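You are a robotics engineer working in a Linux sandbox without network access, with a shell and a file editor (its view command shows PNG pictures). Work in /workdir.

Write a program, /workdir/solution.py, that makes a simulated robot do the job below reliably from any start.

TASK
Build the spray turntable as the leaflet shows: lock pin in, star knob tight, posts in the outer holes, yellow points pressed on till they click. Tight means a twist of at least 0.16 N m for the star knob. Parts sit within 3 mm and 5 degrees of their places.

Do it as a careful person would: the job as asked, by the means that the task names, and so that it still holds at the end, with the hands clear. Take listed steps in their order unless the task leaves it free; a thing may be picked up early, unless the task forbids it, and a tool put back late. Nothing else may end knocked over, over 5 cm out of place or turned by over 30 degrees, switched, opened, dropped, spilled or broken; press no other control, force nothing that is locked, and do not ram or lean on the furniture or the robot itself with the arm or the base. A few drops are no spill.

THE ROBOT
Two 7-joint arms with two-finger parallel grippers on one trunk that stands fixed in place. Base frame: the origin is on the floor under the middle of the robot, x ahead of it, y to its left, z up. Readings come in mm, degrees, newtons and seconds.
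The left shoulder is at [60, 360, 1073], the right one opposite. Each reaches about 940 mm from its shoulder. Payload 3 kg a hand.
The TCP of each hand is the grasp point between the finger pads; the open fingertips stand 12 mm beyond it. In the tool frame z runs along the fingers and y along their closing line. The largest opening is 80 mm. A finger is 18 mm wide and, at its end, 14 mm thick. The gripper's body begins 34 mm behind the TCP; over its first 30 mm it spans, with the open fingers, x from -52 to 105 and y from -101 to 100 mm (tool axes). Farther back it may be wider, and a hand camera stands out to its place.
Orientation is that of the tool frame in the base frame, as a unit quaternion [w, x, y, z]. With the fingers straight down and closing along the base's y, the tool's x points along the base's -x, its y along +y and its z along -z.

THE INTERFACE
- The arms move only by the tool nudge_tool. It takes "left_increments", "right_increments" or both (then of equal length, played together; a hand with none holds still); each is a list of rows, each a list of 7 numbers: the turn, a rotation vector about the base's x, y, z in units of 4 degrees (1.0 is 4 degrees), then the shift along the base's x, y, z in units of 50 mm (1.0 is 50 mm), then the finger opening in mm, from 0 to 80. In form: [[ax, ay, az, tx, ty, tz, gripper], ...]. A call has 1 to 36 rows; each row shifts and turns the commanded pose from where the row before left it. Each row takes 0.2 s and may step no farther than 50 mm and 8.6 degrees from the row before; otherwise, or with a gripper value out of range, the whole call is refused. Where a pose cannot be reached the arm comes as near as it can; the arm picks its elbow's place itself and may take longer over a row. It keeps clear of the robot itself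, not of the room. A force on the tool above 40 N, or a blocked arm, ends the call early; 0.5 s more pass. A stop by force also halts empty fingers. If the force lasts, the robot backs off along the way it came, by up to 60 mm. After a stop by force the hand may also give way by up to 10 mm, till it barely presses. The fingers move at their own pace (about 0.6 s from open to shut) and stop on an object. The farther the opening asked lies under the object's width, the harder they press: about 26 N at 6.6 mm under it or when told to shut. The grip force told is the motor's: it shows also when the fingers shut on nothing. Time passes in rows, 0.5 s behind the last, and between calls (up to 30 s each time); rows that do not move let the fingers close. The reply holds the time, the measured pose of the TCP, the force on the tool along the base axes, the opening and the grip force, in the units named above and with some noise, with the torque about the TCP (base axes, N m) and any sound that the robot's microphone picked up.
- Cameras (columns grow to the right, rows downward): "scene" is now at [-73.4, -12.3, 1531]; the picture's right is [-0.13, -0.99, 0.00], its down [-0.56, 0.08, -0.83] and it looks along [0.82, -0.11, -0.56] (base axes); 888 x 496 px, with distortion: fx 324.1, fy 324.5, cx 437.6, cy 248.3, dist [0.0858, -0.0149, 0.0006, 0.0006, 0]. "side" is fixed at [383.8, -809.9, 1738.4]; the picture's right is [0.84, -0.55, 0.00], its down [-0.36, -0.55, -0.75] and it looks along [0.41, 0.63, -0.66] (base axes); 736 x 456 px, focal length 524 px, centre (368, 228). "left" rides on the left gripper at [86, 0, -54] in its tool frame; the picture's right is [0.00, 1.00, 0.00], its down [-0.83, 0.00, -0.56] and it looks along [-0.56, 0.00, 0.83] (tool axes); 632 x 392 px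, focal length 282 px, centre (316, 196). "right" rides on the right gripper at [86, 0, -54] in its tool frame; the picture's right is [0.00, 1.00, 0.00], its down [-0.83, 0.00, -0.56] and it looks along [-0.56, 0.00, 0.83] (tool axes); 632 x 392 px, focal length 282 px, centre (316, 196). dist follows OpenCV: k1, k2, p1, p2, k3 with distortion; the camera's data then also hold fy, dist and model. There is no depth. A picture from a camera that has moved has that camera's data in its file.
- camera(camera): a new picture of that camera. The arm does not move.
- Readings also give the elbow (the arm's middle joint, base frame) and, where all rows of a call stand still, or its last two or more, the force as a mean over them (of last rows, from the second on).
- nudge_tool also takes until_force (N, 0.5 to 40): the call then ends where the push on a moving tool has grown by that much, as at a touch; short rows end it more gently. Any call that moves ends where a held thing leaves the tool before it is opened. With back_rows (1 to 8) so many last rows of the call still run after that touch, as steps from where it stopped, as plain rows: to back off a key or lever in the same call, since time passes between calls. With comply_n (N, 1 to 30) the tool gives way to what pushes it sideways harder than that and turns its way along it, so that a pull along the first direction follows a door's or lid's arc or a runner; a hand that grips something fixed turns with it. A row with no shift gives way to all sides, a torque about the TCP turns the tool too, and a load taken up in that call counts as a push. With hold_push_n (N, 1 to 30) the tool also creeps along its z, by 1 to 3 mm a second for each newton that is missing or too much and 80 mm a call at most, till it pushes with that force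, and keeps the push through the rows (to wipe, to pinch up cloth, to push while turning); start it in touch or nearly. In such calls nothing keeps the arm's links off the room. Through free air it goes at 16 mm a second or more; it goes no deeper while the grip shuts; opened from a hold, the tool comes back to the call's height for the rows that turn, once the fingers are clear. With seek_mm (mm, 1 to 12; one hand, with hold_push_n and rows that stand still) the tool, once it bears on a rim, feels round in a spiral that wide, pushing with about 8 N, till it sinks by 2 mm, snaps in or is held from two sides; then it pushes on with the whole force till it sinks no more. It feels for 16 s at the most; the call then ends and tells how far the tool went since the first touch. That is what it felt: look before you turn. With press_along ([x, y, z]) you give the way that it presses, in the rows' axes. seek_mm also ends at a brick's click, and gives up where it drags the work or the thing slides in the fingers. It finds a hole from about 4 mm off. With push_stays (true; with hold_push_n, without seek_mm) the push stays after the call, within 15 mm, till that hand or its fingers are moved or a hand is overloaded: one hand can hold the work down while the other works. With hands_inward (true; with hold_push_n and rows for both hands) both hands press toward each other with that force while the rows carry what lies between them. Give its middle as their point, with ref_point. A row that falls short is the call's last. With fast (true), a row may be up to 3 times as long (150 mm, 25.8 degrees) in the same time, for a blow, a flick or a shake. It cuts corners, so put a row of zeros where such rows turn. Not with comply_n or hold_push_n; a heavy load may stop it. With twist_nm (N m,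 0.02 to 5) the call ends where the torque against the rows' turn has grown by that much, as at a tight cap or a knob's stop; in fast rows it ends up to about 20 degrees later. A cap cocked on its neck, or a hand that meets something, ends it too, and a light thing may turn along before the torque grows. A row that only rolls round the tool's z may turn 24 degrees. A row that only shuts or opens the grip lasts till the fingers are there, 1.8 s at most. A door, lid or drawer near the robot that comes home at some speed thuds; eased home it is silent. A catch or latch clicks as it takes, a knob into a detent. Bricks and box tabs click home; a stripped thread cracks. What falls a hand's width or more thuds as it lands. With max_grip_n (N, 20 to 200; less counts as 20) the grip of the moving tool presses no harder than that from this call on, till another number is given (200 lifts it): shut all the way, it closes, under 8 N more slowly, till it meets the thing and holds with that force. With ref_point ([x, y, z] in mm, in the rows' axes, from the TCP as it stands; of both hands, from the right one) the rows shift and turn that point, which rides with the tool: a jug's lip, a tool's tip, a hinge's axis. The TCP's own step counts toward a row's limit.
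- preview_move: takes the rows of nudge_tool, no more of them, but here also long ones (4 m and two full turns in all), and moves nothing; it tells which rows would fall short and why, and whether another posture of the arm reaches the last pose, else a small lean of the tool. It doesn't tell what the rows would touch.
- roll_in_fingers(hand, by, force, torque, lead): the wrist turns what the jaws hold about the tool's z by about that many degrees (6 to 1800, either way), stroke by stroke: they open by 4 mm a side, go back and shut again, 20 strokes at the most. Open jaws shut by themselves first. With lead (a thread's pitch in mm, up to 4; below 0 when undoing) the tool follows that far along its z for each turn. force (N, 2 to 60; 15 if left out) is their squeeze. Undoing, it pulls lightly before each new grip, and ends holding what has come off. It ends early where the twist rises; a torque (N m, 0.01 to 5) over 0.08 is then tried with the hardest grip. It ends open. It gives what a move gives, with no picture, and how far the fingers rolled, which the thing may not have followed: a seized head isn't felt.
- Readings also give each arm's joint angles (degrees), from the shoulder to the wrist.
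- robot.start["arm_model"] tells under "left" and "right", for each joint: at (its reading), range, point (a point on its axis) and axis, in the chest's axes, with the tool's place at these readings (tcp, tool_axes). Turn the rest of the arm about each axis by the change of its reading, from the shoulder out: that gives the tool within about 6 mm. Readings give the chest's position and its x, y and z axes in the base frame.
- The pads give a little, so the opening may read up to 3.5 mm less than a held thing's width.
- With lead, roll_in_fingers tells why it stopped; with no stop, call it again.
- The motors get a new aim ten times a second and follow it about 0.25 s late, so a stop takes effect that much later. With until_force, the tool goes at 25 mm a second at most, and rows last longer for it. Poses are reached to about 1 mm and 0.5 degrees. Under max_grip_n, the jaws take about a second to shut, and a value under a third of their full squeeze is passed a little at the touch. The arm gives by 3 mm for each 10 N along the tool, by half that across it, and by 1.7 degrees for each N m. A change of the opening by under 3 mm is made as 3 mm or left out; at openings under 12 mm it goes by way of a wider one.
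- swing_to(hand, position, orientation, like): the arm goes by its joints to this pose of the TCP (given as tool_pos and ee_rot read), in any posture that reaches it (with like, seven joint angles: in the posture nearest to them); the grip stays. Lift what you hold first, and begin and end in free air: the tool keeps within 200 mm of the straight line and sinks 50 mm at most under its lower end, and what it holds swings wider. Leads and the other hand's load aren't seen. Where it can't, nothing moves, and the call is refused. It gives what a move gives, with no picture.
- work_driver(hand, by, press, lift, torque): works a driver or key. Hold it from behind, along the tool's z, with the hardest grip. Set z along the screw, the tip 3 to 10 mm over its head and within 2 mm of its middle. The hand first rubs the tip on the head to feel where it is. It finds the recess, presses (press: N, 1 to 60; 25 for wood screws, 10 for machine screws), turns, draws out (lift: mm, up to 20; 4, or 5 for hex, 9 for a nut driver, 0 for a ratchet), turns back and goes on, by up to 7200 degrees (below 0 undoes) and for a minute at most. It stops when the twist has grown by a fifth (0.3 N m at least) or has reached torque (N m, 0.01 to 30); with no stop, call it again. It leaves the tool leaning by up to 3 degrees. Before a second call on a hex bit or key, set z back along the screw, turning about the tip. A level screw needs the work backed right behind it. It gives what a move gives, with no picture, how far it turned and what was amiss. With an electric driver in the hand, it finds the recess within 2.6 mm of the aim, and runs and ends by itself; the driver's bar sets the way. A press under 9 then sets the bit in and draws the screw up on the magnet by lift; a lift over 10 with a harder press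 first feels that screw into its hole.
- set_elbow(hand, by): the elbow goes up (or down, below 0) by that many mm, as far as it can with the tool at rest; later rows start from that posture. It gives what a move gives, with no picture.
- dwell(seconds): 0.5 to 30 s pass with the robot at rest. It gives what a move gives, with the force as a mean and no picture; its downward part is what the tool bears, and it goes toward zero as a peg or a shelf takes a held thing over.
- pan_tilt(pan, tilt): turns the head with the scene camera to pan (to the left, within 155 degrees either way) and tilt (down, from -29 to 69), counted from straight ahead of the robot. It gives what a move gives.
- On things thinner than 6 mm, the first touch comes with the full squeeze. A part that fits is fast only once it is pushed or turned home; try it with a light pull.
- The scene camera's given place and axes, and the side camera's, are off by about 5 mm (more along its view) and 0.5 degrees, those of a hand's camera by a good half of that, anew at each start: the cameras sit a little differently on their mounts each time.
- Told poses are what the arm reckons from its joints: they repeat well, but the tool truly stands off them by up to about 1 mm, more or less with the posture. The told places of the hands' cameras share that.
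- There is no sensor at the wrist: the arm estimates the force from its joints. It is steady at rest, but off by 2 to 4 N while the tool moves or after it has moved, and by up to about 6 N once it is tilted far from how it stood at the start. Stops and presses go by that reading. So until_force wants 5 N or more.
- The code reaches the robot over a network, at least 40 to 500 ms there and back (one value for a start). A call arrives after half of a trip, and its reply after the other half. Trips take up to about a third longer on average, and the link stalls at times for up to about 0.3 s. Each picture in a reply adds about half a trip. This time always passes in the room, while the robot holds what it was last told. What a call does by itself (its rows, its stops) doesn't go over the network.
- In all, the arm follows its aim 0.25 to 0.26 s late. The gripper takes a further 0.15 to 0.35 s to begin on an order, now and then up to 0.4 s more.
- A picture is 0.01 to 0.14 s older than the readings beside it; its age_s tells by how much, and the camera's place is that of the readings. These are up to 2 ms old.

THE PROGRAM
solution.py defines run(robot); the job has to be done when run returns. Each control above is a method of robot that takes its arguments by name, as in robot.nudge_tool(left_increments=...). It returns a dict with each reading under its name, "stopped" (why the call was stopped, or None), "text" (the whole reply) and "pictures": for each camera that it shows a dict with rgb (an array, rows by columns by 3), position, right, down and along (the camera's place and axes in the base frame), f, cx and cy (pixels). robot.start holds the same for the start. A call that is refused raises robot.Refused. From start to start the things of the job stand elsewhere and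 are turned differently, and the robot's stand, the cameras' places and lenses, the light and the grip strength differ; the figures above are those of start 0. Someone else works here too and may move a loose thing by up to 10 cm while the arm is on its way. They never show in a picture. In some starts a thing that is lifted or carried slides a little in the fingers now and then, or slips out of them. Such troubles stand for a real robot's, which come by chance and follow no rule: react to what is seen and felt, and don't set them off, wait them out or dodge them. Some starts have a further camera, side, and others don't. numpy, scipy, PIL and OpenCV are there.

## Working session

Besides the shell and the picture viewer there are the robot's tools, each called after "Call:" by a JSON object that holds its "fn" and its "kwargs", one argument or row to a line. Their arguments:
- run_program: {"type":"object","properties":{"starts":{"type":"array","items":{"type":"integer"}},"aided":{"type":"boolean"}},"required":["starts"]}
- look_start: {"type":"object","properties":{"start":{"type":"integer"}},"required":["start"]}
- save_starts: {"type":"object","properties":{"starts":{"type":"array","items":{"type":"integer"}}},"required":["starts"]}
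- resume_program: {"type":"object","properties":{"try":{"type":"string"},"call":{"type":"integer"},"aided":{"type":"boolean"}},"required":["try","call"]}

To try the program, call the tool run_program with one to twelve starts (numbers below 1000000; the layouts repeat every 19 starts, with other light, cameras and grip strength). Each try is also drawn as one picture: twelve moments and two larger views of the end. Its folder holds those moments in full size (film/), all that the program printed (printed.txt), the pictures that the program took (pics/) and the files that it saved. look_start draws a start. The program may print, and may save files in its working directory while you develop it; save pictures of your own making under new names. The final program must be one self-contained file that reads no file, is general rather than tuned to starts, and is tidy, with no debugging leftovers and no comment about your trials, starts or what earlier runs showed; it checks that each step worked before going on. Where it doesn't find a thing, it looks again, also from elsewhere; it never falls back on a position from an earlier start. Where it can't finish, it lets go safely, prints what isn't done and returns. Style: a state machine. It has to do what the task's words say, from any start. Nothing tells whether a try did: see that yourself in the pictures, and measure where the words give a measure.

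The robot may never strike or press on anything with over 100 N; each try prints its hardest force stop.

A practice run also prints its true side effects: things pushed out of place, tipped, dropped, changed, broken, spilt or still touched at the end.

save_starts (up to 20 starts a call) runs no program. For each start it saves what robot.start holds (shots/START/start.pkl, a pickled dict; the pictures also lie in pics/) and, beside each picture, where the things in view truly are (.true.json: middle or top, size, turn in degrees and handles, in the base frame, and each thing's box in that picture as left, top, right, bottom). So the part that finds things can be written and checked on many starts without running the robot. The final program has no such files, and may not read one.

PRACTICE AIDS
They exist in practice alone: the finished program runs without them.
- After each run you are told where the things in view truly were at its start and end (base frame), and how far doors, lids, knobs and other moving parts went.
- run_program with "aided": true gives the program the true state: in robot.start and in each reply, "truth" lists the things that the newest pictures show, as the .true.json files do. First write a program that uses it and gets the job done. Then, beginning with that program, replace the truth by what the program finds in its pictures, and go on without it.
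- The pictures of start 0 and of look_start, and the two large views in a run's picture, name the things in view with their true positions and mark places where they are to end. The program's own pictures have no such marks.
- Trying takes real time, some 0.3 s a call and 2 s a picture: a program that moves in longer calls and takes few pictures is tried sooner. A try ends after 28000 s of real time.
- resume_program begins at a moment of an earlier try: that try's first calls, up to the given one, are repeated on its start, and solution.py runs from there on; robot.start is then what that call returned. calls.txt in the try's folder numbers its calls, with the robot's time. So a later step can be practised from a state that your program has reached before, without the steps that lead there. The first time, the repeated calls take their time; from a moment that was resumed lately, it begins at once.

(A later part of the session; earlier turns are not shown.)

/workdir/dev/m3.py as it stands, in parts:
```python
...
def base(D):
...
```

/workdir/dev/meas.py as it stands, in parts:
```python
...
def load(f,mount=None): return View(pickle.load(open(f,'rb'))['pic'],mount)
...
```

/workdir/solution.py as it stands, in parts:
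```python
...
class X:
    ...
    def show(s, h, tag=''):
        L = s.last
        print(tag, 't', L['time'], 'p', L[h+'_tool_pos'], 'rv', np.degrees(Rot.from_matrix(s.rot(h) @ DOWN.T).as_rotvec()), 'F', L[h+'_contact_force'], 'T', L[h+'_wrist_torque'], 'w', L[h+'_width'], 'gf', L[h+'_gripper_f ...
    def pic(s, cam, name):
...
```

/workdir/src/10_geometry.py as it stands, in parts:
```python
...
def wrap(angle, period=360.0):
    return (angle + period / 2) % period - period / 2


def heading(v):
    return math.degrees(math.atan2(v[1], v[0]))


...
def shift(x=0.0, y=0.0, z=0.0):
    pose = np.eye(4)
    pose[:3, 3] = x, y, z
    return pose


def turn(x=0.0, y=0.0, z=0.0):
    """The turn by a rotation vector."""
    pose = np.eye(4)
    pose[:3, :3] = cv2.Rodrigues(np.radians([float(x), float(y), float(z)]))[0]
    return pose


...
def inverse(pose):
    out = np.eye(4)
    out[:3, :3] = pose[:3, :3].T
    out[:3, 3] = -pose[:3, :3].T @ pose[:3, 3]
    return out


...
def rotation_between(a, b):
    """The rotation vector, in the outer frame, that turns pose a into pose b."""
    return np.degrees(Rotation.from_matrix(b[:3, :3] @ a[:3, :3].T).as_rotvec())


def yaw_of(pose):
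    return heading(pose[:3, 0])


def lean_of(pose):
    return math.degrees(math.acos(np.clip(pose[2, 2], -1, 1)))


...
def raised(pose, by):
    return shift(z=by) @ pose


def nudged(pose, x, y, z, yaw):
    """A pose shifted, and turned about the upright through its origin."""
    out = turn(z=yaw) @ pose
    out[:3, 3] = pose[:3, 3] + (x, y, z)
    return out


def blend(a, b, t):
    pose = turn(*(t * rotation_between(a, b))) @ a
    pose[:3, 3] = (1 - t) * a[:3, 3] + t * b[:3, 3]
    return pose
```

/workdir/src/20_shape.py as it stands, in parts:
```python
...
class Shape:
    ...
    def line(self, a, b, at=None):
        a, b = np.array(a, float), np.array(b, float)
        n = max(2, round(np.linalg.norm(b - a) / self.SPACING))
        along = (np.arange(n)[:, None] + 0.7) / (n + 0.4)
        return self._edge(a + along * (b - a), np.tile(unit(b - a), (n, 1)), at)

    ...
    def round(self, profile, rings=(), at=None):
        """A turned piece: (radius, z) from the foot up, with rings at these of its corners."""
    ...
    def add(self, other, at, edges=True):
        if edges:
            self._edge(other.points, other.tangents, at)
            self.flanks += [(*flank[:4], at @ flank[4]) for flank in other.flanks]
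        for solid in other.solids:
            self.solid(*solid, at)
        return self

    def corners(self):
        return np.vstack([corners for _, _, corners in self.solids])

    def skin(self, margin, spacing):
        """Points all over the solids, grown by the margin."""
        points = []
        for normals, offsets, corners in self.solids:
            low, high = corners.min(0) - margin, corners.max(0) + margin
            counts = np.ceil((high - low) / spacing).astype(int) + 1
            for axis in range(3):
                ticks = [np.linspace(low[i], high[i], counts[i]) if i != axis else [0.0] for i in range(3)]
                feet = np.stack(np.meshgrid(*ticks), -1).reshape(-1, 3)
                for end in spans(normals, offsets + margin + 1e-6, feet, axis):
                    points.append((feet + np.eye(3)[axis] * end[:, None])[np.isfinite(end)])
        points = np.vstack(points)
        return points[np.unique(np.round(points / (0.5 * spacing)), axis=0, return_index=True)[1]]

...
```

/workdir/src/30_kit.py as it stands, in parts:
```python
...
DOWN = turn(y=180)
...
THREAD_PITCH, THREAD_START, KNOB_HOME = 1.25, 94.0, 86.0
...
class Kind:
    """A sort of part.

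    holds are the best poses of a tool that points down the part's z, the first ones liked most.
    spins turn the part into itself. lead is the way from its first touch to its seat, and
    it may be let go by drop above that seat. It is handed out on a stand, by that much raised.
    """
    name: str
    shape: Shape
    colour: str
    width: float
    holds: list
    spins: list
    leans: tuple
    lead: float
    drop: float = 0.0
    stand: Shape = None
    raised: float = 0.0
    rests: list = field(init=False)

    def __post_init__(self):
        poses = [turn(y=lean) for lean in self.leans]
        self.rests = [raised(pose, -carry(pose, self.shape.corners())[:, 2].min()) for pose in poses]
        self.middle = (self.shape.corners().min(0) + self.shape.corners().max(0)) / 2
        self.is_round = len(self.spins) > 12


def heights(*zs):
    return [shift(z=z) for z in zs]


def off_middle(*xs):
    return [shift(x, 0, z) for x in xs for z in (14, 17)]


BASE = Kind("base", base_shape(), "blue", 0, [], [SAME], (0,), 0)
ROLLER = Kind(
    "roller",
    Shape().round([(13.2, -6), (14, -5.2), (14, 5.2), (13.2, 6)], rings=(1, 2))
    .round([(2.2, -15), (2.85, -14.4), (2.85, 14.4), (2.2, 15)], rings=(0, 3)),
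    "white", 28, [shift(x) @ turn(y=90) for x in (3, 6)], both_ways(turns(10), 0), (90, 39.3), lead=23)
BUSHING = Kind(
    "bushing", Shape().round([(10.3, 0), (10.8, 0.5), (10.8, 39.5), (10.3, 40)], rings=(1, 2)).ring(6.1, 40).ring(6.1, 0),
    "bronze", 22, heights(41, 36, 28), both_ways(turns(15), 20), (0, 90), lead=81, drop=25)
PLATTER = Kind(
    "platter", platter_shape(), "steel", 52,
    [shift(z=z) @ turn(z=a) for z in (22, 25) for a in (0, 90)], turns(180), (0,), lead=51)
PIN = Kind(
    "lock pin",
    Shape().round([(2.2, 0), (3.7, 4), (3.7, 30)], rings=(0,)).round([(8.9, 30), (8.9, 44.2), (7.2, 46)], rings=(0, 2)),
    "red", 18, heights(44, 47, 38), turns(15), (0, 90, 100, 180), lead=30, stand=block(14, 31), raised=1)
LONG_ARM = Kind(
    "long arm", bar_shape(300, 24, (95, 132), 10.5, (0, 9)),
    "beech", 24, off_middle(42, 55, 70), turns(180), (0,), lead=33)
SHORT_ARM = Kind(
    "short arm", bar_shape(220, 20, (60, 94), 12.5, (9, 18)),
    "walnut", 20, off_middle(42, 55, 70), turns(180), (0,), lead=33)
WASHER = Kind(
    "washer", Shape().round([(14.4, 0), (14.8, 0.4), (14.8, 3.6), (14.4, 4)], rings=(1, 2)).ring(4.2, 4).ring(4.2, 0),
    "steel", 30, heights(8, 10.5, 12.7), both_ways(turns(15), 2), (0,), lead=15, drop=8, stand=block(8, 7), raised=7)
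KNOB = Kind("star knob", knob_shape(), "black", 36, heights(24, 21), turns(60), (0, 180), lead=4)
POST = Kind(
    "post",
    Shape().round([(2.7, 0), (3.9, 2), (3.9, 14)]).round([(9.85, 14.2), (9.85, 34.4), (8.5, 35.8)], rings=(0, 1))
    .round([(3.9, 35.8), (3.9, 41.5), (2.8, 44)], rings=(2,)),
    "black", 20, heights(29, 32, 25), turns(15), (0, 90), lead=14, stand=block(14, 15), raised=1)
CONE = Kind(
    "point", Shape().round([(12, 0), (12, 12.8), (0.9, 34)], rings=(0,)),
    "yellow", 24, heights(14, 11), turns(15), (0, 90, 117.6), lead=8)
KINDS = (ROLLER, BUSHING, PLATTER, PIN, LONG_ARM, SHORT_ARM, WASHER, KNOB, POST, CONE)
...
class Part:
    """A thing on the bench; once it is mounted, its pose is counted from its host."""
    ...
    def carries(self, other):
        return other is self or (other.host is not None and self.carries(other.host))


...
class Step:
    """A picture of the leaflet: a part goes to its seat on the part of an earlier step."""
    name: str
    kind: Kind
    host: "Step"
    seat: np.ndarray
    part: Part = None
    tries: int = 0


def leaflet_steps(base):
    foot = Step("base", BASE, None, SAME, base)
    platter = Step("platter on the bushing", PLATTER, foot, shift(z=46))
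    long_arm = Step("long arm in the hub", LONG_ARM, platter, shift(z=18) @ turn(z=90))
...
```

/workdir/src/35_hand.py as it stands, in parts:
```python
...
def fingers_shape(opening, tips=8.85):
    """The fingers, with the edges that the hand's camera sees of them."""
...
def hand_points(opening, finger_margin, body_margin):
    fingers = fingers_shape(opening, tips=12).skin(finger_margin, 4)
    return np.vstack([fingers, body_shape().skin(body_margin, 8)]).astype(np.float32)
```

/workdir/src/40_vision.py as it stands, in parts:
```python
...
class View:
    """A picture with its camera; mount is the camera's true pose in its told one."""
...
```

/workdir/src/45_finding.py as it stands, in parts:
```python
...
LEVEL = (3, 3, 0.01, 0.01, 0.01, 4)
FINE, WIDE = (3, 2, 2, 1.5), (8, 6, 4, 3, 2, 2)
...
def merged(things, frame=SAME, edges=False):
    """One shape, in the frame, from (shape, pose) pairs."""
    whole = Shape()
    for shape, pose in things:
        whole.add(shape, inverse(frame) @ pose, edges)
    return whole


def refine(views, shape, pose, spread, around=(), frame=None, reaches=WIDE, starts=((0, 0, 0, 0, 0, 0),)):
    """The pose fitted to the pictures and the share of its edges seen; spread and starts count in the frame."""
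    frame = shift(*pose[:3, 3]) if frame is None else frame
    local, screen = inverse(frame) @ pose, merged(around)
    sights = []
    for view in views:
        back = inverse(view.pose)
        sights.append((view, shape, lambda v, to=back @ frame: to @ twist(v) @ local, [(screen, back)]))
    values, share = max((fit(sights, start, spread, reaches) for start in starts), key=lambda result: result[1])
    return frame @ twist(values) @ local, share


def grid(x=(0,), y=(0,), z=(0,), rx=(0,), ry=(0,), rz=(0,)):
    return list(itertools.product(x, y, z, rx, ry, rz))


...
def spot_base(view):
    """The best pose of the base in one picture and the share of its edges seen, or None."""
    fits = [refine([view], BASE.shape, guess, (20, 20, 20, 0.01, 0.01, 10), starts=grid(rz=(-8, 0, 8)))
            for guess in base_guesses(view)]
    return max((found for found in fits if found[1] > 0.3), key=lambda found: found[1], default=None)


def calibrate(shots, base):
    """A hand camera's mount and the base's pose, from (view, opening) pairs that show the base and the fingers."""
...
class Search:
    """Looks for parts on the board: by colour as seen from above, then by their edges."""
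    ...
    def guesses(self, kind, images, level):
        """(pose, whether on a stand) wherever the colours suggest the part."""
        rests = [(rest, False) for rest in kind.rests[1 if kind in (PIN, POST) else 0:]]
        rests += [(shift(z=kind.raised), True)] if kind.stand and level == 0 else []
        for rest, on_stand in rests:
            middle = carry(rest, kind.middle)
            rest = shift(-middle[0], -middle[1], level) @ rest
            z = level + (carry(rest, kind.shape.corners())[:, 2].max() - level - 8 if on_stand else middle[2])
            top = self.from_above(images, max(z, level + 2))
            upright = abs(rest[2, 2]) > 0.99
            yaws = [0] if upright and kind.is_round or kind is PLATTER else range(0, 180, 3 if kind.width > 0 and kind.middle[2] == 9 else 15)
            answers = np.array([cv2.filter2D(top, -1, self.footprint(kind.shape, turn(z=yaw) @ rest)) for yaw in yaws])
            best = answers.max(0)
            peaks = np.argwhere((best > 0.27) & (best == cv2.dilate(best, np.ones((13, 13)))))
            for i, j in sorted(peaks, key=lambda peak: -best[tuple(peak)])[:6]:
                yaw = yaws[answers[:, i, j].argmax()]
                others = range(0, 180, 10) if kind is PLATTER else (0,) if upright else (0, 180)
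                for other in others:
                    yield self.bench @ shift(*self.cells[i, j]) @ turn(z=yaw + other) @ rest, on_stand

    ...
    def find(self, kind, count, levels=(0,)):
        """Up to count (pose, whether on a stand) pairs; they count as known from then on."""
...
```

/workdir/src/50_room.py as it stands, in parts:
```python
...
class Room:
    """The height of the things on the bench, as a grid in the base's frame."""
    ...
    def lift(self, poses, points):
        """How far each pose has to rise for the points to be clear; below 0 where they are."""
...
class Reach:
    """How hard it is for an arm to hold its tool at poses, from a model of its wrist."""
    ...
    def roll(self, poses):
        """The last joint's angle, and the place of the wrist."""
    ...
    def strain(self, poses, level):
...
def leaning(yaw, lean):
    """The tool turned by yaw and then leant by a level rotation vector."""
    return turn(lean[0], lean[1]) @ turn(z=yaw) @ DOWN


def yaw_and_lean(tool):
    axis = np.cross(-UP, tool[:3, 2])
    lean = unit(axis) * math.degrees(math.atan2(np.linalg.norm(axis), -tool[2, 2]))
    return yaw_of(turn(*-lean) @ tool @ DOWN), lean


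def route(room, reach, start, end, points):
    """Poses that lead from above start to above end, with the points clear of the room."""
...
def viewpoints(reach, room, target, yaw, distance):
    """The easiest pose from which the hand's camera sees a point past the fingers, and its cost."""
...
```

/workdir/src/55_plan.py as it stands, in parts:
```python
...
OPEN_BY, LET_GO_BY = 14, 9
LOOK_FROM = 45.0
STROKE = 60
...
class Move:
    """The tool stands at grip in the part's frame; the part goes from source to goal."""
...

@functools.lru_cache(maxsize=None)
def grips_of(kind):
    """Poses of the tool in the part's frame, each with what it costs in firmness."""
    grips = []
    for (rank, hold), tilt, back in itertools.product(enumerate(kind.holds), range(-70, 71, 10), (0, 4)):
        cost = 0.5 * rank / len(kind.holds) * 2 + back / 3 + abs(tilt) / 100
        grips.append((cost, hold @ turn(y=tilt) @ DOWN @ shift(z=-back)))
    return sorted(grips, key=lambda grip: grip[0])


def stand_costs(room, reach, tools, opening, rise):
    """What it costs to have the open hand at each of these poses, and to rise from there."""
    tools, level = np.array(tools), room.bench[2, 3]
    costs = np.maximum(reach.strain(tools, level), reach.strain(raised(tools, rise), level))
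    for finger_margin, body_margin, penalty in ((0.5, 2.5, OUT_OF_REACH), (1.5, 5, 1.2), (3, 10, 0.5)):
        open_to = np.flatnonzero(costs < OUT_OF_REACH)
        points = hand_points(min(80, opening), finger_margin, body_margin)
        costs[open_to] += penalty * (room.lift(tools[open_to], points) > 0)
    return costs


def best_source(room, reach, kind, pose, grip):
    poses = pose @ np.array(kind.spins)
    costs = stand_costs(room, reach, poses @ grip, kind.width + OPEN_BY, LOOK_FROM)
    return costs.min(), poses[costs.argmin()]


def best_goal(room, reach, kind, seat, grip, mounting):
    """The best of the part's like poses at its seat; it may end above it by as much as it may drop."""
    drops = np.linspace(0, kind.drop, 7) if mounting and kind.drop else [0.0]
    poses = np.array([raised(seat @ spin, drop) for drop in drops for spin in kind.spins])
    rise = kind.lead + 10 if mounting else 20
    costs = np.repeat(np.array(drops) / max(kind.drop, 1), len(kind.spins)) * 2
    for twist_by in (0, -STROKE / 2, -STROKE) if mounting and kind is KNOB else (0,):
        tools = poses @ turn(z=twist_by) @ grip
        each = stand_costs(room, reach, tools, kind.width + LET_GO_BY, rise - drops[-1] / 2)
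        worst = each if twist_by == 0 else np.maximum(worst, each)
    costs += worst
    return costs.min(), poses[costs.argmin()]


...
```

```bash
cd /workdir; python3 - <<'E'
p='src/20_shape.py'; s=open(p).read()
s=s.replace('''    def skin(self''','''    def meets(self, points):
        return any(np.all(points @ normals.T <= offsets, axis=1).any() for normals, offsets, _ in self.solids)

    def skin(self''')
open(p,'w').write(s)
p='src/30_kit.py'; s=open(p).read()
s=s.replace('''def heights(*zs):
    return [shift(z=z) for z in zs]


def off_middle(*xs):
    return [shift(x, 0, z) for x in xs for z in (14, 17)]
''','''def heights(costs):
    return [(cost, shift(z=z)) for z, cost in costs.items()]


OFF_MIDDLE = [(x / 20 + z / 6 - 4.4, shift(x, 0, z)) for x in (42, 55, 70) for z in (14, 17)]
''')
s=s.replace("[shift(x) @ turn(y=90) for x in (3, 6)]","[(cost, shift(x) @ turn(y=90)) for x, cost in ((3, 0), (5.5, 1))]")
s=s.replace("heights(41, 36, 28)","heights({41: 0, 36: 0.3, 28: 1})").replace("[shift(z=z) @ turn(z=a) for z in (22, 25) for a in (0, 90)]","[(cost, shift(z=z) @ turn(z=a)) for z, cost in ((22, 0), (25, 0.3)) for a in (0, 90)]")
s=s.replace("heights(44, 47, 38)","heights({44: 0, 47: 0.6, 38: 0.5})").replace("off_middle(42, 55, 70)","OFF_MIDDLE").replace("heights(8, 10.5, 12.7)","heights({7.5: 0, 9.5: 1.5, 12.6: 8})")
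s=s.replace("heights(24, 21)","heights({24: 0, 21: 0.3})").replace("heights(29, 32, 25)","heights({29: 0, 32: 0.5, 25: 0.5})").replace("heights(14, 11)","heights({14: 0, 11: 0.2})")
s=s.replace("lead=15, drop=8,","lead=15, drop=9,")
s=s.replace("    holds are the best poses of a tool that points down the part's z, the first ones liked most.","    holds are (cost, frame): a tool may point down the frame's z and close along its y.")
s=s.replace('''    part: Part = None
    tries: int = 0
''','''    part: Part = None
    tries: int = 0

    @property
    def place(self):
        return self.host.part.pose @ self.seat
''')
open(p,'w').write(s)
p='src/45_finding.py'; s=open(p).read()
s=s.replace("found[1] > 0.3)","found[1] > 0.45)").replace("3 if kind.width > 0 and kind.middle[2] == 9 else 15)","3 if kind in (LONG_ARM, SHORT_ARM) else 15)")
open(p,'w').write(s)
p='src/55_plan.py'; s=open(p).read()
a=s.index('@functools.lru_cache')
s=s[:a]+'''@functools.lru_cache(maxsize=None)
def grips_of(kind):
    """Poses of the tool in the part's frame, each with what it costs in firmness."""
    hand = hand_points(min(80, kind.width + LET_GO_BY), 0.5, 3)
    grips = []
    for (cost, hold), tilt, back in itertools.product(kind.holds, range(-70, 71, 10), (0, 3)):
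        grip = hold @ turn(y=tilt) @ DOWN @ shift(z=-back)
        if not kind.shape.meets(carry(grip, hand)):
            grips.append((cost + back / 2 + abs(tilt) / 100, grip))
    return sorted(grips, key=lambda grip: grip[0])


def stand_costs(room, reach, tools, opening, rise):
    """What it costs to have the open hand at each of these poses, and to rise from there."""
    level = room.bench[2, 3]
    costs = np.maximum(reach.strain(tools, level), reach.strain(raised(tools, rise), level))
    costs += OUT_OF_REACH * (np.abs(tools[:, 2, 1]) > 0.4)
    for finger_margin, body_margin, penalty in ((0.5, 2.5, OUT_OF_REACH), (1.5, 5, 1.2), (3, 10, 0.5)):
        open_to = np.flatnonzero(costs < OUT_OF_REACH)
        points = hand_points(min(80, opening), finger_margin, body_margin)
        costs[open_to] += penalty * (room.lift(tools[open_to], points) > 0)
    return costs


def best_source(room, reach, kind, pose, grip):
    poses = pose @ np.array(kind.spins)
    costs = stand_costs(room, reach, poses @ grip, kind.width + OPEN_BY, LOOK_FROM)
    return costs.min(), poses[costs.argmin()]


def best_goal(room, reach, kind, place, grip, mounting):
    """The best of the part's like poses at a place; a seat may be missed by as much as the part may drop."""
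    options = []
    for drop in np.linspace(0, kind.drop, 10) if mounting and kind.drop else (0,):
        poses = raised(place, drop) @ np.array(kind.spins)
        rise = kind.lead + 10 - drop if mounting else 20
        strokes = (0, -STROKE / 2, -STROKE) if mounting and kind is KNOB else (0,)
        costs = np.max([stand_costs(room, reach, poses @ turn(z=stroke) @ grip, kind.width + LET_GO_BY, rise)
                        for stroke in strokes], axis=0)
        options.append((costs.min() + 2 * drop / max(kind.drop, 1), poses[costs.argmin()]))
    return min(options, key=lambda option: option[0])


def best_move(arms, room, kind, pose, place, mounting):
    """The cheapest way to bring a part from a pose to a place in one grasp; its arm is None if there is none."""
    best = Move(OUT_OF_REACH, None, None, None, None)
    for arm, (cost, grip) in itertools.product(arms, grips_of(kind)):
        cost += arm.fee
        if cost < best.cost:
            taking, source = best_source(room, arm.reach, kind, pose, grip)
            if cost + taking < best.cost:
                placing, goal = best_goal(room, arm.reach, kind, place, grip, mounting)
                if cost + taking + placing < best.cost:
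                    best = Move(cost + taking + placing, arm, grip, source, goal)
    return best


def free_places(room, kind, near):
    """Poses in which a part could lie on bare spots of the board."""
    spots = [room.bench @ shift(x, y) for x in (-90, -30, 30, 80) for y in (-330, -240, -160, 160, 240, 330)]
    reach = np.abs(kind.shape.corners() - kind.middle)[:, 1:].max() + 32
    pad = np.array([(x, y, 1) for x in np.arange(-reach, reach, 5) for y in np.arange(-reach, reach, 5)])
    bare = [spot for spot, lift in zip(spots, room.lift(spots, pad)) if lift < 0]
    for spot, rest in itertools.product(sorted(bare, key=lambda spot: gap(spot, near))[:3], kind.rests):
        upright = abs(rest[2, 2]) > 0.99
        if upright and kind is POST or upright and kind is PIN and rest[2, 2] > 0:
            continue
        for yaw in (0,) if upright and kind.is_round else range(0, 360, 90):
            place = spot @ turn(z=yaw) @ rest
            if room.lift(raised(place, 7), kind.shape.skin(6, 6))[0] < 0.5:
                yield place


def best_detour(arms, room, kind, pose, seat):
    """The first of two moves that bring a part to its seat by way of the board."""
    best, lowest = Move(OUT_OF_REACH, None, None, None, None), 2 * OUT_OF_REACH
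    for place in free_places(room, kind, pose):
        first = best_move(arms, room, kind, pose, place, False)
        if first.arm and first.cost < lowest:
            second = best_move(arms, room, kind, place, seat, True)
            if second.arm and first.cost + second.cost < lowest:
                best, lowest = first, first.cost + second.cost
    return best
'''
open(p,'w').write(s)
E
cat > src/60_arm.py <<'E'
# ----------------------------------------------------------------------------
# An arm
# ----------------------------------------------------------------------------

class Trouble(Exception):
    """Something did not work; the text says what was seen or felt."""


def between(start, end, step, degrees=8.0):
    """The poses after start on the straight way to end."""
    length, angle = np.linalg.norm(end[:3, 3] - start[:3, 3]), np.linalg.norm(rotation_between(start, end))
    count = math.ceil(max(length / step, angle / degrees, 1e-6))
    return [blend(start, end, (i + 1) / count) for i in range(count)]


class Arm:
    def __init__(self, robot, name):
        self.robot, self.name, self.readings = robot, name, robot.start
        self.reach = Reach(robot.start["arm_model"][name], np.array(robot.start["chest position"], float))
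        self.aim = self.tool
        self.opening = min(80.0, self.width)
        self.mount = None
        self.fee = 2.0
        self.load = 0.0

    def reading(self, key):
        return np.array(self.readings[f"{self.name}_{key}"], float)

    @property
    def tool(self):
        pose = shift(*self.reading("tool_pos"))
        pose[:3, :3] = Rotation.from_quat(np.roll(self.reading("ee_rot"), -1)).as_matrix()
        return pose

    @property
    def width(self):
        return float(self.reading("width"))

    def heard(self, sound):
        return any(line.startswith("heard") and sound in line for line in self.readings["text"].splitlines())

    def play(self, poses, still=0, **options):
        """Runs through the poses; returns why it stopped early, or None. Unasked stops are trouble."""
        rows = []
        for pose in list(poses) + [None] * still:
            pose = self.aim if pose is None else pose
            steps = [*rotation_between(self.aim, pose) / 4, *(pose[:3, 3] - self.aim[:3, 3]) / 50, self.opening]
            rows.append([float(step) for step in steps])
            self.aim = pose
        for first in range(0, len(rows), 36):
            self.readings = self.robot.nudge_tool(**{f"{self.name}_increments": rows[first:first + 36]}, **options)
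            stop = self.readings["stopped"]
            if stop or "hold_push_n" in options:
                self.aim = self.tool
            if self.load and self.width < self.load - 6:
                raise Trouble("the part has left the fingers")
            if stop and not options:
                raise Trouble(stop)
            if stop:
                return stop
        return None

    def glide(self, pose, step=15.0, still=0, **options):
        return self.play(between(self.aim, pose, step), still, **options)

    def settle(self, pose, tolerance=0.35):
        """Goes to a pose and takes out what the arm lags behind it."""
        self.glide(pose, still=1)
        for _ in range(4):
            miss, angle = pose[:3, 3] - self.tool[:3, 3], rotation_between(self.tool, pose)
            if np.linalg.norm(miss * (1, 1, 0.6)) < tolerance and np.linalg.norm(angle) < 0.6:
                return
            if np.linalg.norm(miss) > 20 or np.linalg.norm(angle) > 7:
                break
            self.aim = blend(pose, self.tool, 0.6 if np.linalg.norm(miss) < 3 else 1.0)
            self.play([pose], still=1)
        if np.linalg.norm(pose[:3, 3] - self.tool[:3, 3]) > 2:
            self.aim = self.tool
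            raise Trouble(f"the {self.name} arm did not reach its pose")

    def travel(self, room, end, opening=None, cargo=np.zeros((0, 3))):
        """Rises, and crosses to the lowest clear pose at or above the end, which it returns."""
        openings = {round(self.width / 4) * 4, round((opening or self.width) / 4) * 4}
        points = np.vstack([hand_points(width, 8, 10) for width in openings] + [cargo])
        way = route(room, self.reach, self.aim, end, points)
        self.glide(way[0], 12.0)
        self.opening = self.opening if opening is None else opening
        way = list(way[:-1:2]) + [way[-1]]
        self.play([pose for a, b in zip(way, way[1:]) for pose in between(a, b, 36.0, 8.4)], still=1)
        return way[-1]

    def open(self, opening):
        self.opening, self.load = min(80.0, opening), 0.0
        self.play([], still=3)

    def shut(self, expected):
        """Grips; it is trouble if the fingers stop far from the expected width."""
        self.opening = 0.0
        self.play([], still=4)
        if not expected - 4 < self.width < expected + 2.5:
            raise Trouble(f"the fingers stopped at {self.width:.1f} mm, not at {expected:.0f}")
        self.load = self.width

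    def look(self):
        view = View(self.robot.camera(camera=self.name)["pictures"][self.name], self.mount)
        view.tool = view.told @ inverse(CAMERA)
        view.blind.add(fingers_shape(self.width - 1, tips=10), inverse(view.pose) @ view.tool, edges=False)
        return view
E
cat > src/70_job.py <<'E'
# ----------------------------------------------------------------------------
# The job, as a state machine: each state is a method that returns the next one
# ----------------------------------------------------------------------------

class GiveUp(Exception):
    """The job cannot be finished."""


class Job:
    MOST_TRIES = 6
    MOST_TROUBLES = 25
    SEEN = 0.33

    def __init__(self, robot):
        self.robot = robot
        self.arms = [Arm(robot, "left"), Arm(robot, "right")]
        self.arm = self.base = self.step = self.part = self.move = self.held = self.seat = None
        self.parts, self.stands, self.steps = [], [], leaflet_steps(None)
        self.mounting = self.secured = False
        self.surveys = self.troubles = 0

    def run(self):
        state = self.find_base
        while state:
            try:
                state = state()
            except (Trouble, self.robot.Refused) as trouble:
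                print(f"{state.__name__}: {trouble}")
                self.troubles += 1
                state = None if state == self.finish else self.recover
                if state and self.troubles > self.MOST_TROUBLES:
                    state = self.finish
            except GiveUp as reason:
                print(f"giving up: {reason}")
                state = self.finish
        left = [step.name for step in self.steps if step.part is None]
        print("not done: " + "; ".join(left) if left else "the turntable is built")

    # --- what is known of the bench ------------------------------------------

    def things(self, but=()):
        parts = [(part.kind.shape, part.pose) for part in self.parts if part not in but]
        return [(LEAFLET, self.base.pose)] + self.stands + parts

    def room(self, but=()):
        return Room(self.base.pose, self.things(but))

    def loose(self, kind):
        return [part for part in self.parts if part.kind is kind and part.host is None]

    def sight_host(self, views, host, cargo=()):
        """The host's pose as these pictures show it, with all that it carries; its own turn is kept."""
        group = [part for part in self.parts if host.carries(part) and part is not self.part]
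        shape = merged([(part.kind.shape, part.pose) for part in group], host.pose, edges=True)
        around = self.things(group + [self.part]) + list(cargo)
        starts = grid() if host is self.base else grid(rz=(-1.5, 0, 1.5))
        pose, share = refine(views, shape, host.pose, (1, 1, 0.5, 0.01, 0.01, 1), around, starts=starts)
        if share < self.SEEN:
            return None
        if host is not self.base:
            host.local = host.local @ turn(z=wrap(yaw_of(pose) - yaw_of(host.pose)))
        return pose

    def sight_held(self, view):
        """Updates the held part's pose in the tool; False if it is not seen there."""
        kind, pose = self.part.kind, view.tool @ self.held
        found, share = refine([view], kind.shape, pose, (0.5, 0.5, 0.5, 0.2, 1, 0.2), (), view.tool, (4,) + FINE)
        starts = grid(x=(-4, 0, 4), z=(-4, 0, 4), ry=(-8, 0, 8))
        slid, slid_share = refine([view], kind.shape, pose, (5, 0.5, 5, 0.5, 10, 0.5), (), view.tool, starts=starts)
        if slid_share > 1.15 * share:
            found, share = slid, slid_share
        if share > self.SEEN:
            self.held = inverse(view.tool) @ found
        return share > self.SEEN

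    # --- ways of the arms ----------------------------------------------------

    def park(self, arm):
        spot = arm.reach.shoulder + (330, 0.2 * arm.reach.shoulder[1], 240)
        pose = shift(*spot) @ leaning(heading(spot - arm.reach.shoulder), (0, 0))
        if gap(arm.aim, pose) > 30 and self.base:
            arm.travel(self.room(), pose)
        elif gap(arm.aim, pose) > 30:
            arm.glide(raised(pose, max(arm.aim[2, 3] - pose[2, 3], 0)), 30.0)

    def look_at(self, arm, target, yaw, distance, opening=80):
        room = self.room()
        pose, _ = viewpoints(arm.reach, room, target, yaw, distance)
        arm.travel(room, pose, opening)
        arm.play([], still=2)
        return arm.look()

    def nearest_arm(self, target, distance):
        room = self.room()
        return min(self.arms, key=lambda arm: arm.fee + viewpoints(
            arm.reach, room, target, heading(target - arm.reach.shoulder), distance)[1])

    def use(self, arm):
        """Makes way for an arm, and before its first work finds how its camera sits."""
        if arm is not self.arm:
            self.park(self.arms[1 - self.arms.index(arm)])
            self.arm = arm
        if arm.mount is None:
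            target = carry(self.base.pose, 25 * UP)
            out = heading(target - arm.reach.shoulder)
            plan = ((0, 320, 80), (65, 240, 80), (0, 230, 30), (-65, 240, 55))
            shots = [(self.look_at(arm, target, out + yaw, far, opening), arm.width) for yaw, far, opening in plan]
            mount, pose, share = calibrate(shots, self.base.pose)
            if share < 0.4:
                raise Trouble("the hand's camera does not show the base where it was expected")
            if not any(other.mount is not None for other in self.arms):
                self.base.local = pose
            arm.mount, arm.fee = mount, 0.0

    # --- states: finding -----------------------------------------------------

    def find_base(self):
        def pictures():
            yield from self.robot.start["pictures"].values()
            for arm in self.arms:
                self.park(arm)
            for pan, tilt in itertools.product((0, -40, 40, -80, 80), (35, 55)):
                self.robot.pan_tilt(pan=pan, tilt=tilt)
                yield self.robot.camera(camera="scene")["pictures"]["scene"]

        found = next(filter(None, (spot_base(View(picture)) for picture in pictures())), None)
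        if found is None:
            raise GiveUp("the blue base is nowhere in view")
        self.base = Part(BASE, found[0])
        self.parts, self.steps = [self.base], leaflet_steps(self.base)
        return self.survey

    def survey(self):
        """Looks over the whole board for the parts that are not mounted, each time from other places."""
        sway = (0, 25, -25, 45, -45)[self.surveys % 5]
        self.surveys += 1
        views = []
        for side in (1, -1):
            spots = [(40, 320 * side, -15), (-10, 230 * side, 15)] + [(0, 40 * side, 0)] * (self.surveys > 1)
            for x, y, yaw in spots:
                target = carry(self.base.pose, (x, y, 10))
                self.use(self.nearest_arm(target, 280))
                views.append(self.look_at(self.arm, target, yaw_of(self.base.pose) + yaw + sway, 280))
        self.parts = [part for part in self.parts if part is self.base or part.host]
        search = Search(views, self.base.pose, self.things())
        for kind in (PLATTER, ROLLER, KNOB, POST, CONE, PIN, BUSHING, WASHER, LONG_ARM, SHORT_ARM):
            wanted = sum(step.kind is kind and step.part is None for step in self.steps)
            for pose, on_stand in search.find(kind, wanted) if wanted else ():
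                self.parts.append(Part(kind, pose))
                stand = raised(pose, -kind.raised)
                if on_stand and all(gap(stand, other) > 15 for _, other in self.stands):
                    self.stands.append((kind.stand, stand))
        return self.choose

    def choose(self):
        """Takes the next step of the leaflet and plans a move for it."""
        self.part = self.held = None
        self.step = step = next((step for step in self.steps if step.part is None), None)
        if step is None:
            return self.finish
        step.tries += 1
        if step.tries > self.MOST_TRIES:
            raise GiveUp(f"{step.name} did not work in {self.MOST_TRIES} tries")
        if not self.loose(step.kind):
            return self.survey
        for self.mounting, plan in ((True, functools.partial(best_move, mounting=True)), (False, best_detour)):
            moves = [(plan(self.arms, self.room([part]), part.kind, part.pose, step.place), part)
                     for part in self.loose(step.kind)]
            self.move, part = min(moves, key=lambda option: option[0].cost)
            if self.move.arm:
                self.part, part.local = part, self.move.source
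                return self.approach
        print(f"no grasp suits the {step.kind.name} as it lies")
        return self.survey

    # --- states: bringing a part to its seat -----------------------------------

    def approach(self):
        """Looks at the part once more from just above it."""
        arm, part, move = self.move.arm, self.part, self.move
        self.use(arm)
        opening = min(80, part.kind.width + OPEN_BY)
        self.seat = self.step.place
        if self.mounting and part.kind is PLATTER:
            arm.travel(self.room(), raised(move.goal @ move.grip, part.kind.lead + 10), opening)
            host = self.sight_host([arm.look()], self.base, [(part.kind.shape, part.pose)])
            self.seat = self.seat if host is None else host @ self.step.seat
        arm.travel(self.room(), raised(part.pose @ move.grip, LOOK_FROM), opening)
        pose, share = refine([arm.look()], part.kind.shape, part.pose, LEVEL, self.things([part]),
                             shift(*carry(part.pose, part.kind.middle)), starts=grid((-2, 0, 2), (-2, 0, 2)))
        if share < self.SEEN:
            raise Trouble(f"the {part.kind.name} is not where it was")
        part.local = pose
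        return self.grasp

    def grasp(self):
        arm, part = self.arm, self.part
        tool = part.pose @ self.move.grip
        arm.settle(raised(tool, arm.aim[2, 3] - tool[2, 3]), 0.7)
        if arm.glide(raised(tool, 2), 5.0, until_force=10):
            raise Trouble("the fingers met something on the way down")
        arm.settle(tool, 0.5)
        arm.shut(part.kind.width)
        self.held = inverse(self.move.grip)
        return self.carry

    def carry(self):
        arm, kind = self.arm, self.part.kind
        cargo = carry(self.held, kind.shape.skin(6, 6))
        arm.glide(raised(arm.aim, 12), 4.0)
        arm.travel(self.room([self.part]), self.move.goal @ inverse(self.held), cargo=cargo)
        return self.align if self.mounting else self.set_down

    def align(self):
        """Sees the part in the fingers and its seat in one picture, and brings the one over the other."""
        arm, kind, step = self.arm, self.part.kind, self.step
        relative = inverse(step.place) @ self.move.goal
        for _ in range(3):
            view = arm.look()
            if not self.sight_held(view):
                raise Trouble(f"the {kind.name} is not seen in the fingers")
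            host = None
            if kind is not PLATTER:
                host = self.sight_host([view], step.host.part, [(kind.shape, view.tool @ self.held)])
            self.seat = self.seat if host is None else host @ step.seat
            self.goal = self.seat @ relative
            over = raised(self.seat @ relative, kind.lead + 6 - (self.goal[2, 3] - self.seat[2, 3])) @ inverse(self.held)
            far = gap(arm.tool, over) > 2.5 or np.linalg.norm(rotation_between(arm.tool, over)) > 3
            arm.settle(raised(over, 3 * far))
            if not far:
                break
        return self.insert

    def insert(self):
        arm, kind = self.arm, self.part.kind
        tool = self.goal @ inverse(self.held)
        dropped = self.goal[2, 3] > self.seat[2, 3] + 0.5
        arm.glide(raised(arm.aim, tool[2, 3] - arm.aim[2, 3] - (0 if dropped else 4)), 2.5, until_force=8)
        slack = 3.0 if kind in (KNOB, CONE) else 1.3
        if arm.tool[2, 3] - tool[2, 3] > slack:
            arm.play([], still=3, hold_push_n=10, seek_mm=3, press_along=[0, 0, -1])
        self.sight_held(arm.look())
        short = (arm.tool @ self.held)[2, 3] - self.goal[2, 3]
        if short > slack + 1:
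            arm.glide(raised(arm.aim, kind.lead + 8 - short), 6.0)
            self.step.tries += 1
            if self.step.tries > self.MOST_TRIES:
                raise GiveUp(f"the {kind.name} does not go home")
            print(f"the {kind.name} stopped {short:.1f} mm short of its seat")
            return self.align
        return {KNOB: self.tighten, CONE: self.click}.get(kind, self.release)

    def tighten(self):
        """Screws the knob down, stroke by stroke, until it resists with well over the twist asked for."""
        arm, room = self.arm, self.room([self.part])
        knob, grip = arm.aim @ self.held, inverse(self.held)
        angles = np.arange(-240, 121, 10)
        tools = np.array([nudged(knob, 0, 0, 0, angle) @ grip for angle in angles])
        easy = stand_costs(room, arm.reach, tools, KNOB.width + OPEN_BY, 0) < OUT_OF_REACH
        low = max([angle for angle in angles[~easy] if angle < 0], default=-250) + 10
        high = min([angle for angle in angles[~easy] if angle > 0], default=130) - 10
        high = max(high, 0) // STROKE * STROKE
        low = max(-STROKE * max(-low // STROKE, 1), high - 240)
        angle = turned = 0.0

        def way(start, end, sink):
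            along = np.linspace(start, end, math.ceil(abs(end - start) / (6 if sink else 8.4)) + 1)[1:]
            return [nudged(knob, 0, 0, -THREAD_PITCH / 360 * (turned + sink * (start - a)), a) @ grip for a in along]

        while turned < 360 * (THREAD_START + 3 - KNOB_HOME) / THREAD_PITCH:
            stop = arm.play(way(angle, low, 1), still=1, twist_nm=0.3)
            reached = low + wrap(yaw_of(arm.tool @ self.held) - yaw_of(knob) - low - 130) + 130
            turned += angle - reached
            twisting = arm.reading("wrist_torque")[2]
            arm.open(KNOB.width + OPEN_BY)
            twisting -= arm.reading("wrist_torque")[2]
            print(f"stroke to {reached:.0f}, turned {turned:.0f}, twist {twisting:.2f}, {stop}")
            if stop and twisting > 0.25:
                return self.release
            angle = reached + (high - reached) // STROKE * STROKE
            arm.play(way(reached, angle, 0), still=1)
            arm.shut(KNOB.width)
        raise Trouble("the knob does not get tight")

    def click(self):
        """Presses the point on until it snaps."""
        arm = self.arm
        arm.play([], still=2)
        rest = arm.reading("contact_force")[2]
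        for _ in range(16):
            arm.glide(raised(arm.aim, -2), still=2)
            if arm.heard("snap"):
                arm.glide(raised(arm.tool, 0), 4.0)
                return self.release
            if arm.reading("contact_force")[2] - rest > 31:
                break
        raise Trouble("the point did not click")

    def set_down(self):
        self.sight_held(self.arm.look())
        tool = self.move.goal @ inverse(self.held)
        self.arm.settle(raised(tool, 10), 1.0)
        self.arm.glide(raised(tool, -3), 2.0, until_force=6)
        return self.release

    def release(self):
        arm, part = self.arm, self.part
        part.local = self.move.goal
        arm.open(arm.width + LET_GO_BY + 1)
        self.held = None
        arm.glide(raised(arm.aim, 15), 5.0)
        arm.glide(raised(arm.aim, LOOK_FROM - 20), still=2)
        return self.verify if self.mounting else self.choose

    def verify(self):
        """Checks in a picture that the part sits in its seat."""
        part, step = self.part, self.step
        seat = shift(z=KNOB_HOME) if part.kind is KNOB else step.seat
        views = [self.arm.look()]
        host = self.sight_host(views, step.host.part, [(part.kind.shape, step.host.part.pose @ seat)])
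        place = (step.host.part.pose if host is None else host) @ seat
        starts = grid(rz=range(0, 60, 10)) if part.kind is KNOB else grid()
        around = [(shape, place @ inverse(step.host.part.pose @ seat) @ pose) for shape, pose in self.things([part])]
        pose, share = refine(views, part.kind.shape, place, (0.3, 0.3, 2, 1, 1, 3), around, starts=starts)
        miss = np.linalg.norm(carry(pose, part.kind.middle) - carry(place, part.kind.middle))
        lean = lean_of(inverse(place) @ pose)
        print(f"{step.name}: off by {miss:.1f} mm, {lean:.1f} degrees, share {share:.2f}")
        if share < self.SEEN or miss > 2.5 or lean > 4.5:
            part.local = pose
            raise Trouble(f"the {part.kind.name} is not seen in its seat")
        turned = 0 if part.kind.is_round else wrap(yaw_of(pose) - yaw_of(place))
        part.host, part.local, step.part = step.host.part, seat @ turn(z=turned), part
        return self.choose

    # --- states: trouble and the end -------------------------------------------

    def recover(self):
        raise GiveUp("no recovery")

    def finish(self):
        for arm in self.arms:
            self.park(arm)


def run(robot):
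    Job(robot).run()
E
cat > dev/tail.py <<'E'


# ======== development harness ========
import pickle, time as _time, os as _os
np.set_printoptions(precision=2, suppress=True, linewidth=200)
_KNOWN = ('time', 'left_', 'right_', 'chest', 'head pan', 'left joints', 'right joints', 'truth')
class _Spy:
    def __init__(s, robot): s.r = robot; s.start = robot.start; s.Refused = robot.Refused; s.n = 0; s.truth = robot.start.get('truth'); s.job = None; s.t = 0; s.pics = 0
    def __getattr__(s, name):
        f = getattr(s.r, name)
        def call(**kw):
            rep = f(**kw); s.n += 1
            s.t = rep.get('time', s.t)
            if rep.get('truth'): s.truth = rep['truth']
            if name == 'camera':
                p = dict(rep['pictures'][kw['camera']]); p['rgb'] = cv2.imencode('.png', p['rgb'])[1]
                j = s.job; a = j.arm
                pickle.dump({'pic': p, 'truth': rep.get('truth'), 'mount': a and a.mount, 'width': a and a.width, 'held': j.held, 'kind': j.part and j.part.kind.name, 'state': s.state, 'step': j.step and j.step.name,
                             'parts': [(q.kind.name, q.pose) for q in j.parts]}, open('v%03d.pkl' % s.n, 'wb'))
                print('      pic', s.n)
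            elif name != 'preview_move':
                extra = [l for l in rep['text'].split('\n') if l and not l.startswith(_KNOWN) and not l.startswith('stops so far')]
                if extra:
                    h = 'left' if 'left_increments' in kw or kw.get('hand') == 'left' else 'right'
                    print('      #%d' % s.n, [k for k in kw if 'incr' not in k], [e[:170] for e in extra], rep[h + '_tool_pos'], rep[h + '_contact_force'])
            return rep
        return call
_NAMES = {'roller': 'nylon roller', 'bushing': 'bronze bushing', 'platter': 'platter', 'lock pin': 'lock pin', 'long arm': 'long arm', 'short arm': 'short arm', 'washer': 'thick washer', 'star knob': 'star knob', 'post': 'riser post', 'point': 'cone point'}
def _err(spy, kind, pose):
    if not spy.truth: return ''
    c = carry(pose, kind.middle); T = [t for t in spy.truth if t['name'] == _NAMES.get(kind.name)]
    if not T: return 'err ?'
    t = min(T, key=lambda t: np.linalg.norm(c - t['centre']))
    return 'err %s tilt %s' % (c - t['centre'], t.get('tilt'))
def _vec(T): return np.r_[T[:3, 3], np.degrees(Rotation.from_matrix(T[:3, :3]).as_rotvec())]
def _wrap_state(name):
    f = getattr(Job, name)
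    def g(self, *a, **k):
        spy = self.robot; spy.state = name; t0 = _time.process_time()
        if name == 'choose': _dump(self)
        r = f(self, *a, **k)
        msg = ''
        if name == 'survey':
            msg = '\n' + '\n'.join('    %s %s lean %.0f %s' % (p.kind.name, carry(inverse(self.base.pose) @ p.pose, p.kind.middle), lean_of(p.pose), _err(spy, p.kind, p.pose)) for p in self.parts if p.host is None)
            msg += '\n    base %s yaw %.2f ' % (self.base.pose[:3, 3], yaw_of(self.base.pose)) + ' '.join('%s %s' % (a.name, _vec(a.mount)) for a in self.arms if a.mount is not None)
        if name == 'choose' and self.part is not None:
            m = self.move; d = lambda T: 'yaw %.0f lean %.0f' % (yaw_and_lean(T)[0], np.linalg.norm(yaw_and_lean(T)[1]))
            msg = '== %s: %s cost %.1f grip %s %s -> %s mounting %s' % (self.step.name, m.arm.name, m.cost, m.grip[:3, 3], d(m.source @ m.grip), d(m.goal @ m.grip), self.mounting)
        if name == 'approach': msg = _err(spy, self.part.kind, self.part.pose)
        if name == 'grasp': msg = 'w %.1f gf %.0f q %s' % (self.arm.width, self.arm.reading('gripper_force'), self.arm.reading('joint angles').round())
        if name in ('align', 'insert') and self.held is not None:
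            msg = 'inhand %s seat %s' % (_vec(self.held @ self.move.grip), self.seat[:3, 3] - self.step.place[:3, 3])
            if name == 'insert': msg += ' at %s q %s' % ((self.arm.tool @ self.held)[:3, 3] - self.goal[:3, 3], self.arm.reading('joint angles').round())
        print('[%d t%.0f c%.1f] %s %s' % (spy.n, spy.t, _time.process_time() - t0, name, msg))
        return r
    g.__name__ = name
    setattr(Job, name, g)
for _n in STATES: _wrap_state(_n)
_refine = refine
def refine(views, shape, pose, spread, *a, **k):
    r = _refine(views, shape, pose, spread, *a, **k)
    import sys
    who = sys._getframe(1).f_code.co_name
    if who in ('sight_host', 'sight_held', 'approach', 'verify'):
        D = r[0] @ inverse(pose); print('      %s q%.2f d %s r %s' % (who, r[1], r[0][:3, 3] - pose[:3, 3], _vec(D)[3:]))
    return r
def _dump(j):
    idx = lambda p: None if p is None else j.parts.index(p)
    pickle.dump({'parts': [(p.kind.name, p.local, idx(p.host)) for p in j.parts], 'steps': [idx(s.part) for s in j.steps], 'stands': [(next(k.name for k in KINDS if k.stand is s), p) for s, p in j.stands],
                 'arms': [(a.mount, a.fee) for a in j.arms], 'arm': j.arm and j.arms.index(j.arm), 'surveys': j.surveys}, open('s%03d.pkl' % j.robot.n, 'wb'))
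def _load(j, f):
    d = pickle.load(open(f, 'rb')); K = {k.name: k for k in KINDS + (BASE,)}
    j.parts = [Part(K[n], l) for n, l, _ in d['parts']]
    for p, (_, _, h) in zip(j.parts, d['parts']): p.host = None if h is None else j.parts[h]
    j.base = j.parts[0]; j.steps = leaflet_steps(j.base)
    for s, i in zip(j.steps, d['steps']): s.part = None if i is None else j.parts[i]
    j.stands = [(K[n].stand, p) for n, p in d['stands']]
    for a, (m, fee) in zip(j.arms, d['arms']): a.mount, a.fee = m, fee
    j.arm = None if d['arm'] is None else j.arms[d['arm']]; j.surveys = d['surveys']
def run(robot):
    spy = _Spy(robot)
    if RESUME and 'arm_model' not in robot.start:
        robot.start['arm_model'] = pickle.load(open('/workdir/shots/0/start.pkl', 'rb'))['arm_model']
    job = Job(spy); spy.job = job
    if RESUME:
        _load(job, RESUME); spy.n = int(RESUME[-7:-4]); job.find_base = job.choose
    job.run()
E
cat > dev/build.py <<'E'
import sys,glob
# build.py final | dev [resume.pkl] [extra.py]
src='\n\n'.join(open(f).read().rstrip('\n')+'\n' for f in sorted(glob.glob('/workdir/src/*.py')))
if sys.argv[1]=='dev':
    res=[a for a in sys.argv[2:] if a.endswith('.pkl')]
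    src+="\nRESUME=%r\nSTATES=[n for n in 'find_base survey choose approach grasp carry align insert tighten click set_down release verify inspect recover finish'.split() if hasattr(Job,n)]\n"%('/workdir/'+res[0] if res else None)
    src+=open('/workdir/dev/tail.py').read()
    for a in sys.argv[2:]:
        if a.endswith('.py'): src+='\n'+open(a).read()
open('/workdir/solution.py','w').write(src); compile(src,'solution.py','exec'); print(len(src.splitlines()),'lines')
E
python3 dev/build.py dev
```

```text
1574 lines
```

Call:
{"fn": "run_program", "kwargs": {
  "starts": [1],
  "aided": true
}}

```text
start 1: the program ran to its end; ended at 375 s after 226 calls; force stops 0; side effects: tt bush is still touched; picture: runs/010_start1/film.png
truly, at the start (base frame, mm): nylon roller middle [525.0, 350.0, 990.0], turned -89.0 degrees; nylon roller middle [525.0, 292.0, 990.0], turned -89.0 degrees; nylon roller middle [525.0, 234.0, 990.0], turned -89.0 degrees; nylon roller middle [525.0, 176.0, 990.0], turned -89.0 degrees; bronze bushing middle [595.0, 350.0, 996.0], turned -90.0 degrees; platter middle [730.0, 280.0, 994.0], turned -90.0 degrees; long arm middle [655.0, -430.0, 985.0], turned 0.0 degrees; short arm middle [620.0, -370.0, 985.0], turned 0.0 degrees; thick washer middle [595.0, 292.0, 985.0], turned -90.0 degrees; lock pin middle [595.0, 165.0, 1000.0], turned -90.0 degrees; riser post middle [520.0, -310.0, 999.0], turned -90.0 degrees; riser post middle [576.0, -310.0, 999.0], turned -90.0 degrees; riser post middle [632.0, -310.0, 999.0], turned -90.0 degrees; riser post middle [688.0, -310.0, 999.0], turned -90.0 degrees; star knob middle [595.0, 227.0, 989.0], turned -90.0 degrees; cone point middle [520.0, -247.0, 993.0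], turned -90.0 degrees
truly, at the end (base frame, mm): nylon roller middle [667.0, -35.0, 1008.0], turned 90.0 degrees; nylon roller middle [605.0, 27.0, 1008.0], turned 180.0 degrees; nylon roller middle [542.0, -35.0, 1008.0], turned -90.0 degrees; nylon roller middle [605.0, -98.0, 1008.0], turned -180.0 degrees; bronze bushing middle [391.0, 432.0, 1294.0], turned -77.0 degrees; platter middle [730.0, 280.0, 994.0], turned -90.0 degrees; long arm middle [655.0, -430.0, 985.0], turned 0.0 degrees; short arm middle [620.0, -370.0, 985.0], turned 0.0 degrees; thick washer middle [595.0, 292.0, 985.0], turned -90.0 degrees; lock pin middle [595.0, 165.0, 1000.0], turned -90.0 degrees; riser post middle [520.0, -310.0, 999.0], turned -90.0 degrees; riser post middle [576.0, -310.0, 999.0], turned -90.0 degrees; riser post middle [632.0, -310.0, 999.0], turned -90.0 degrees; riser post middle [688.0, -310.0, 999.0], turned -90.0 degrees; star knob middle [595.0, 227.0, 989.0], turned -90.0 degrees; cone point middle [520.0, -247.0, 993.0], turned -90.0 degrees
-0.07  0.08] r [-0.07 -0.09  0.  ]
      sight_held q0.85 d [ 0.08 -0.06  0.09] r [-0.06 -0.14  0.  ]
      sight_host q0.58 d [-0.14 -0.26 -0.18] r [ 0.    0.   -0.05]
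[212 t334 c0.4] align inhand [ 1.3   0.03 -1.56  0.01 -3.6   0.  ] seat [-0.14 -0.26 -0.18]
      #213 ['until_force'] ["stopped in row 34 (left hand): the force on the tool changed by as much as was asked; the commanded pose now lies on the row's line, as far along as the tool got"] [605.6, -36.4, 1039.7] [-0.1, -0.7, 4.1]
      #214 ['hold_push_n', 'seek_mm', 'press_along'] ['the left tool went since the first touch: [-0.8, 0.7, 0.1]', 'stopped in row 3 (left hand): it sank and bears again, or is held from two sides; the commanded pose is now the measured one'] [604.9, -35.6, 1039.7] [0.6, -1.1, 3.1]
      pic 215
      sight_held q0.72 d [ 0.19 -0.13 -0.09] r [-0.31 -0.27 -0.  ]
      sight_held q0.73 d [ 0.08 -0.04  0.19] r [-0.52 -0.36 -0.01]
the bushing stopped 8.5 mm short of its seat
[216 t350 c0.3] insert inhand [ 1.36  0.1  -1.46  0.04 -4.    0.  ] seat [-0.14 -0.26 -0.18] at [-0.37  0.75 89.4 ] q [ 18.  25.  24.  78. -11.  82.  -4.]
      pic 217
      sight_held q0.85 d [ 0.03 -0.11  0.08] r [-0.09 -0.09 -0.  ]
      sight_held q0.85 d [ 0.04 -0.11  0.09] r [-0.11 -0.12  0.  ]
      sight_host q0.57 d [-0.11 -0.22 -0.21] r [ 0.    0.   -0.07]
[220 t353 c0.4] align inhand [ 1.36  0.04 -1.54  0.04 -4.13  0.  ] seat [-0.11 -0.22 -0.21]
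      #221 ['until_force'] ["stopped in row 35 (left hand): the force on the tool changed by as much as was asked; the commanded pose now lies on the row's line, as far along as the tool got"] [605.6, -36.2, 1039.6] [-1.7, 0.9, 1.3]
      #222 ['hold_push_n', 'seek_mm', 'press_along'] ['the left tool went since the first touch: [-0.7, 0.3, 0.1]', 'stopped in row 3 (left hand): it sank and bears again, or is held from two sides; the commanded pose is now the measured one'] [604.6, -36.0, 1039.5] [0.3, -1.7, 0.9]
      pic 223
      sight_held q0.75 d [ 0.22 -0.19 -0.17] r [-0.3  -0.32 -0.  ]
      sight_held q0.75 d [ 0.23 -0.2  -0.15] r [-0.32 -0.37 -0.  ]
giving up: the bushing does not go home
[226 t375 c0.1] finish 
not done: bushing on the spindle; platter on the bushing; lock pin in; long arm in the hub; short arm in the hub; washer on the spindle; star knob tight; post 1 in its outer hole; post 2 in its outer hole; post 3 in its outer hole; post 4 in its outer hole; point 1 clicked on; point 2 clicked on; point 3 clicked on; point 4 clicked on
```

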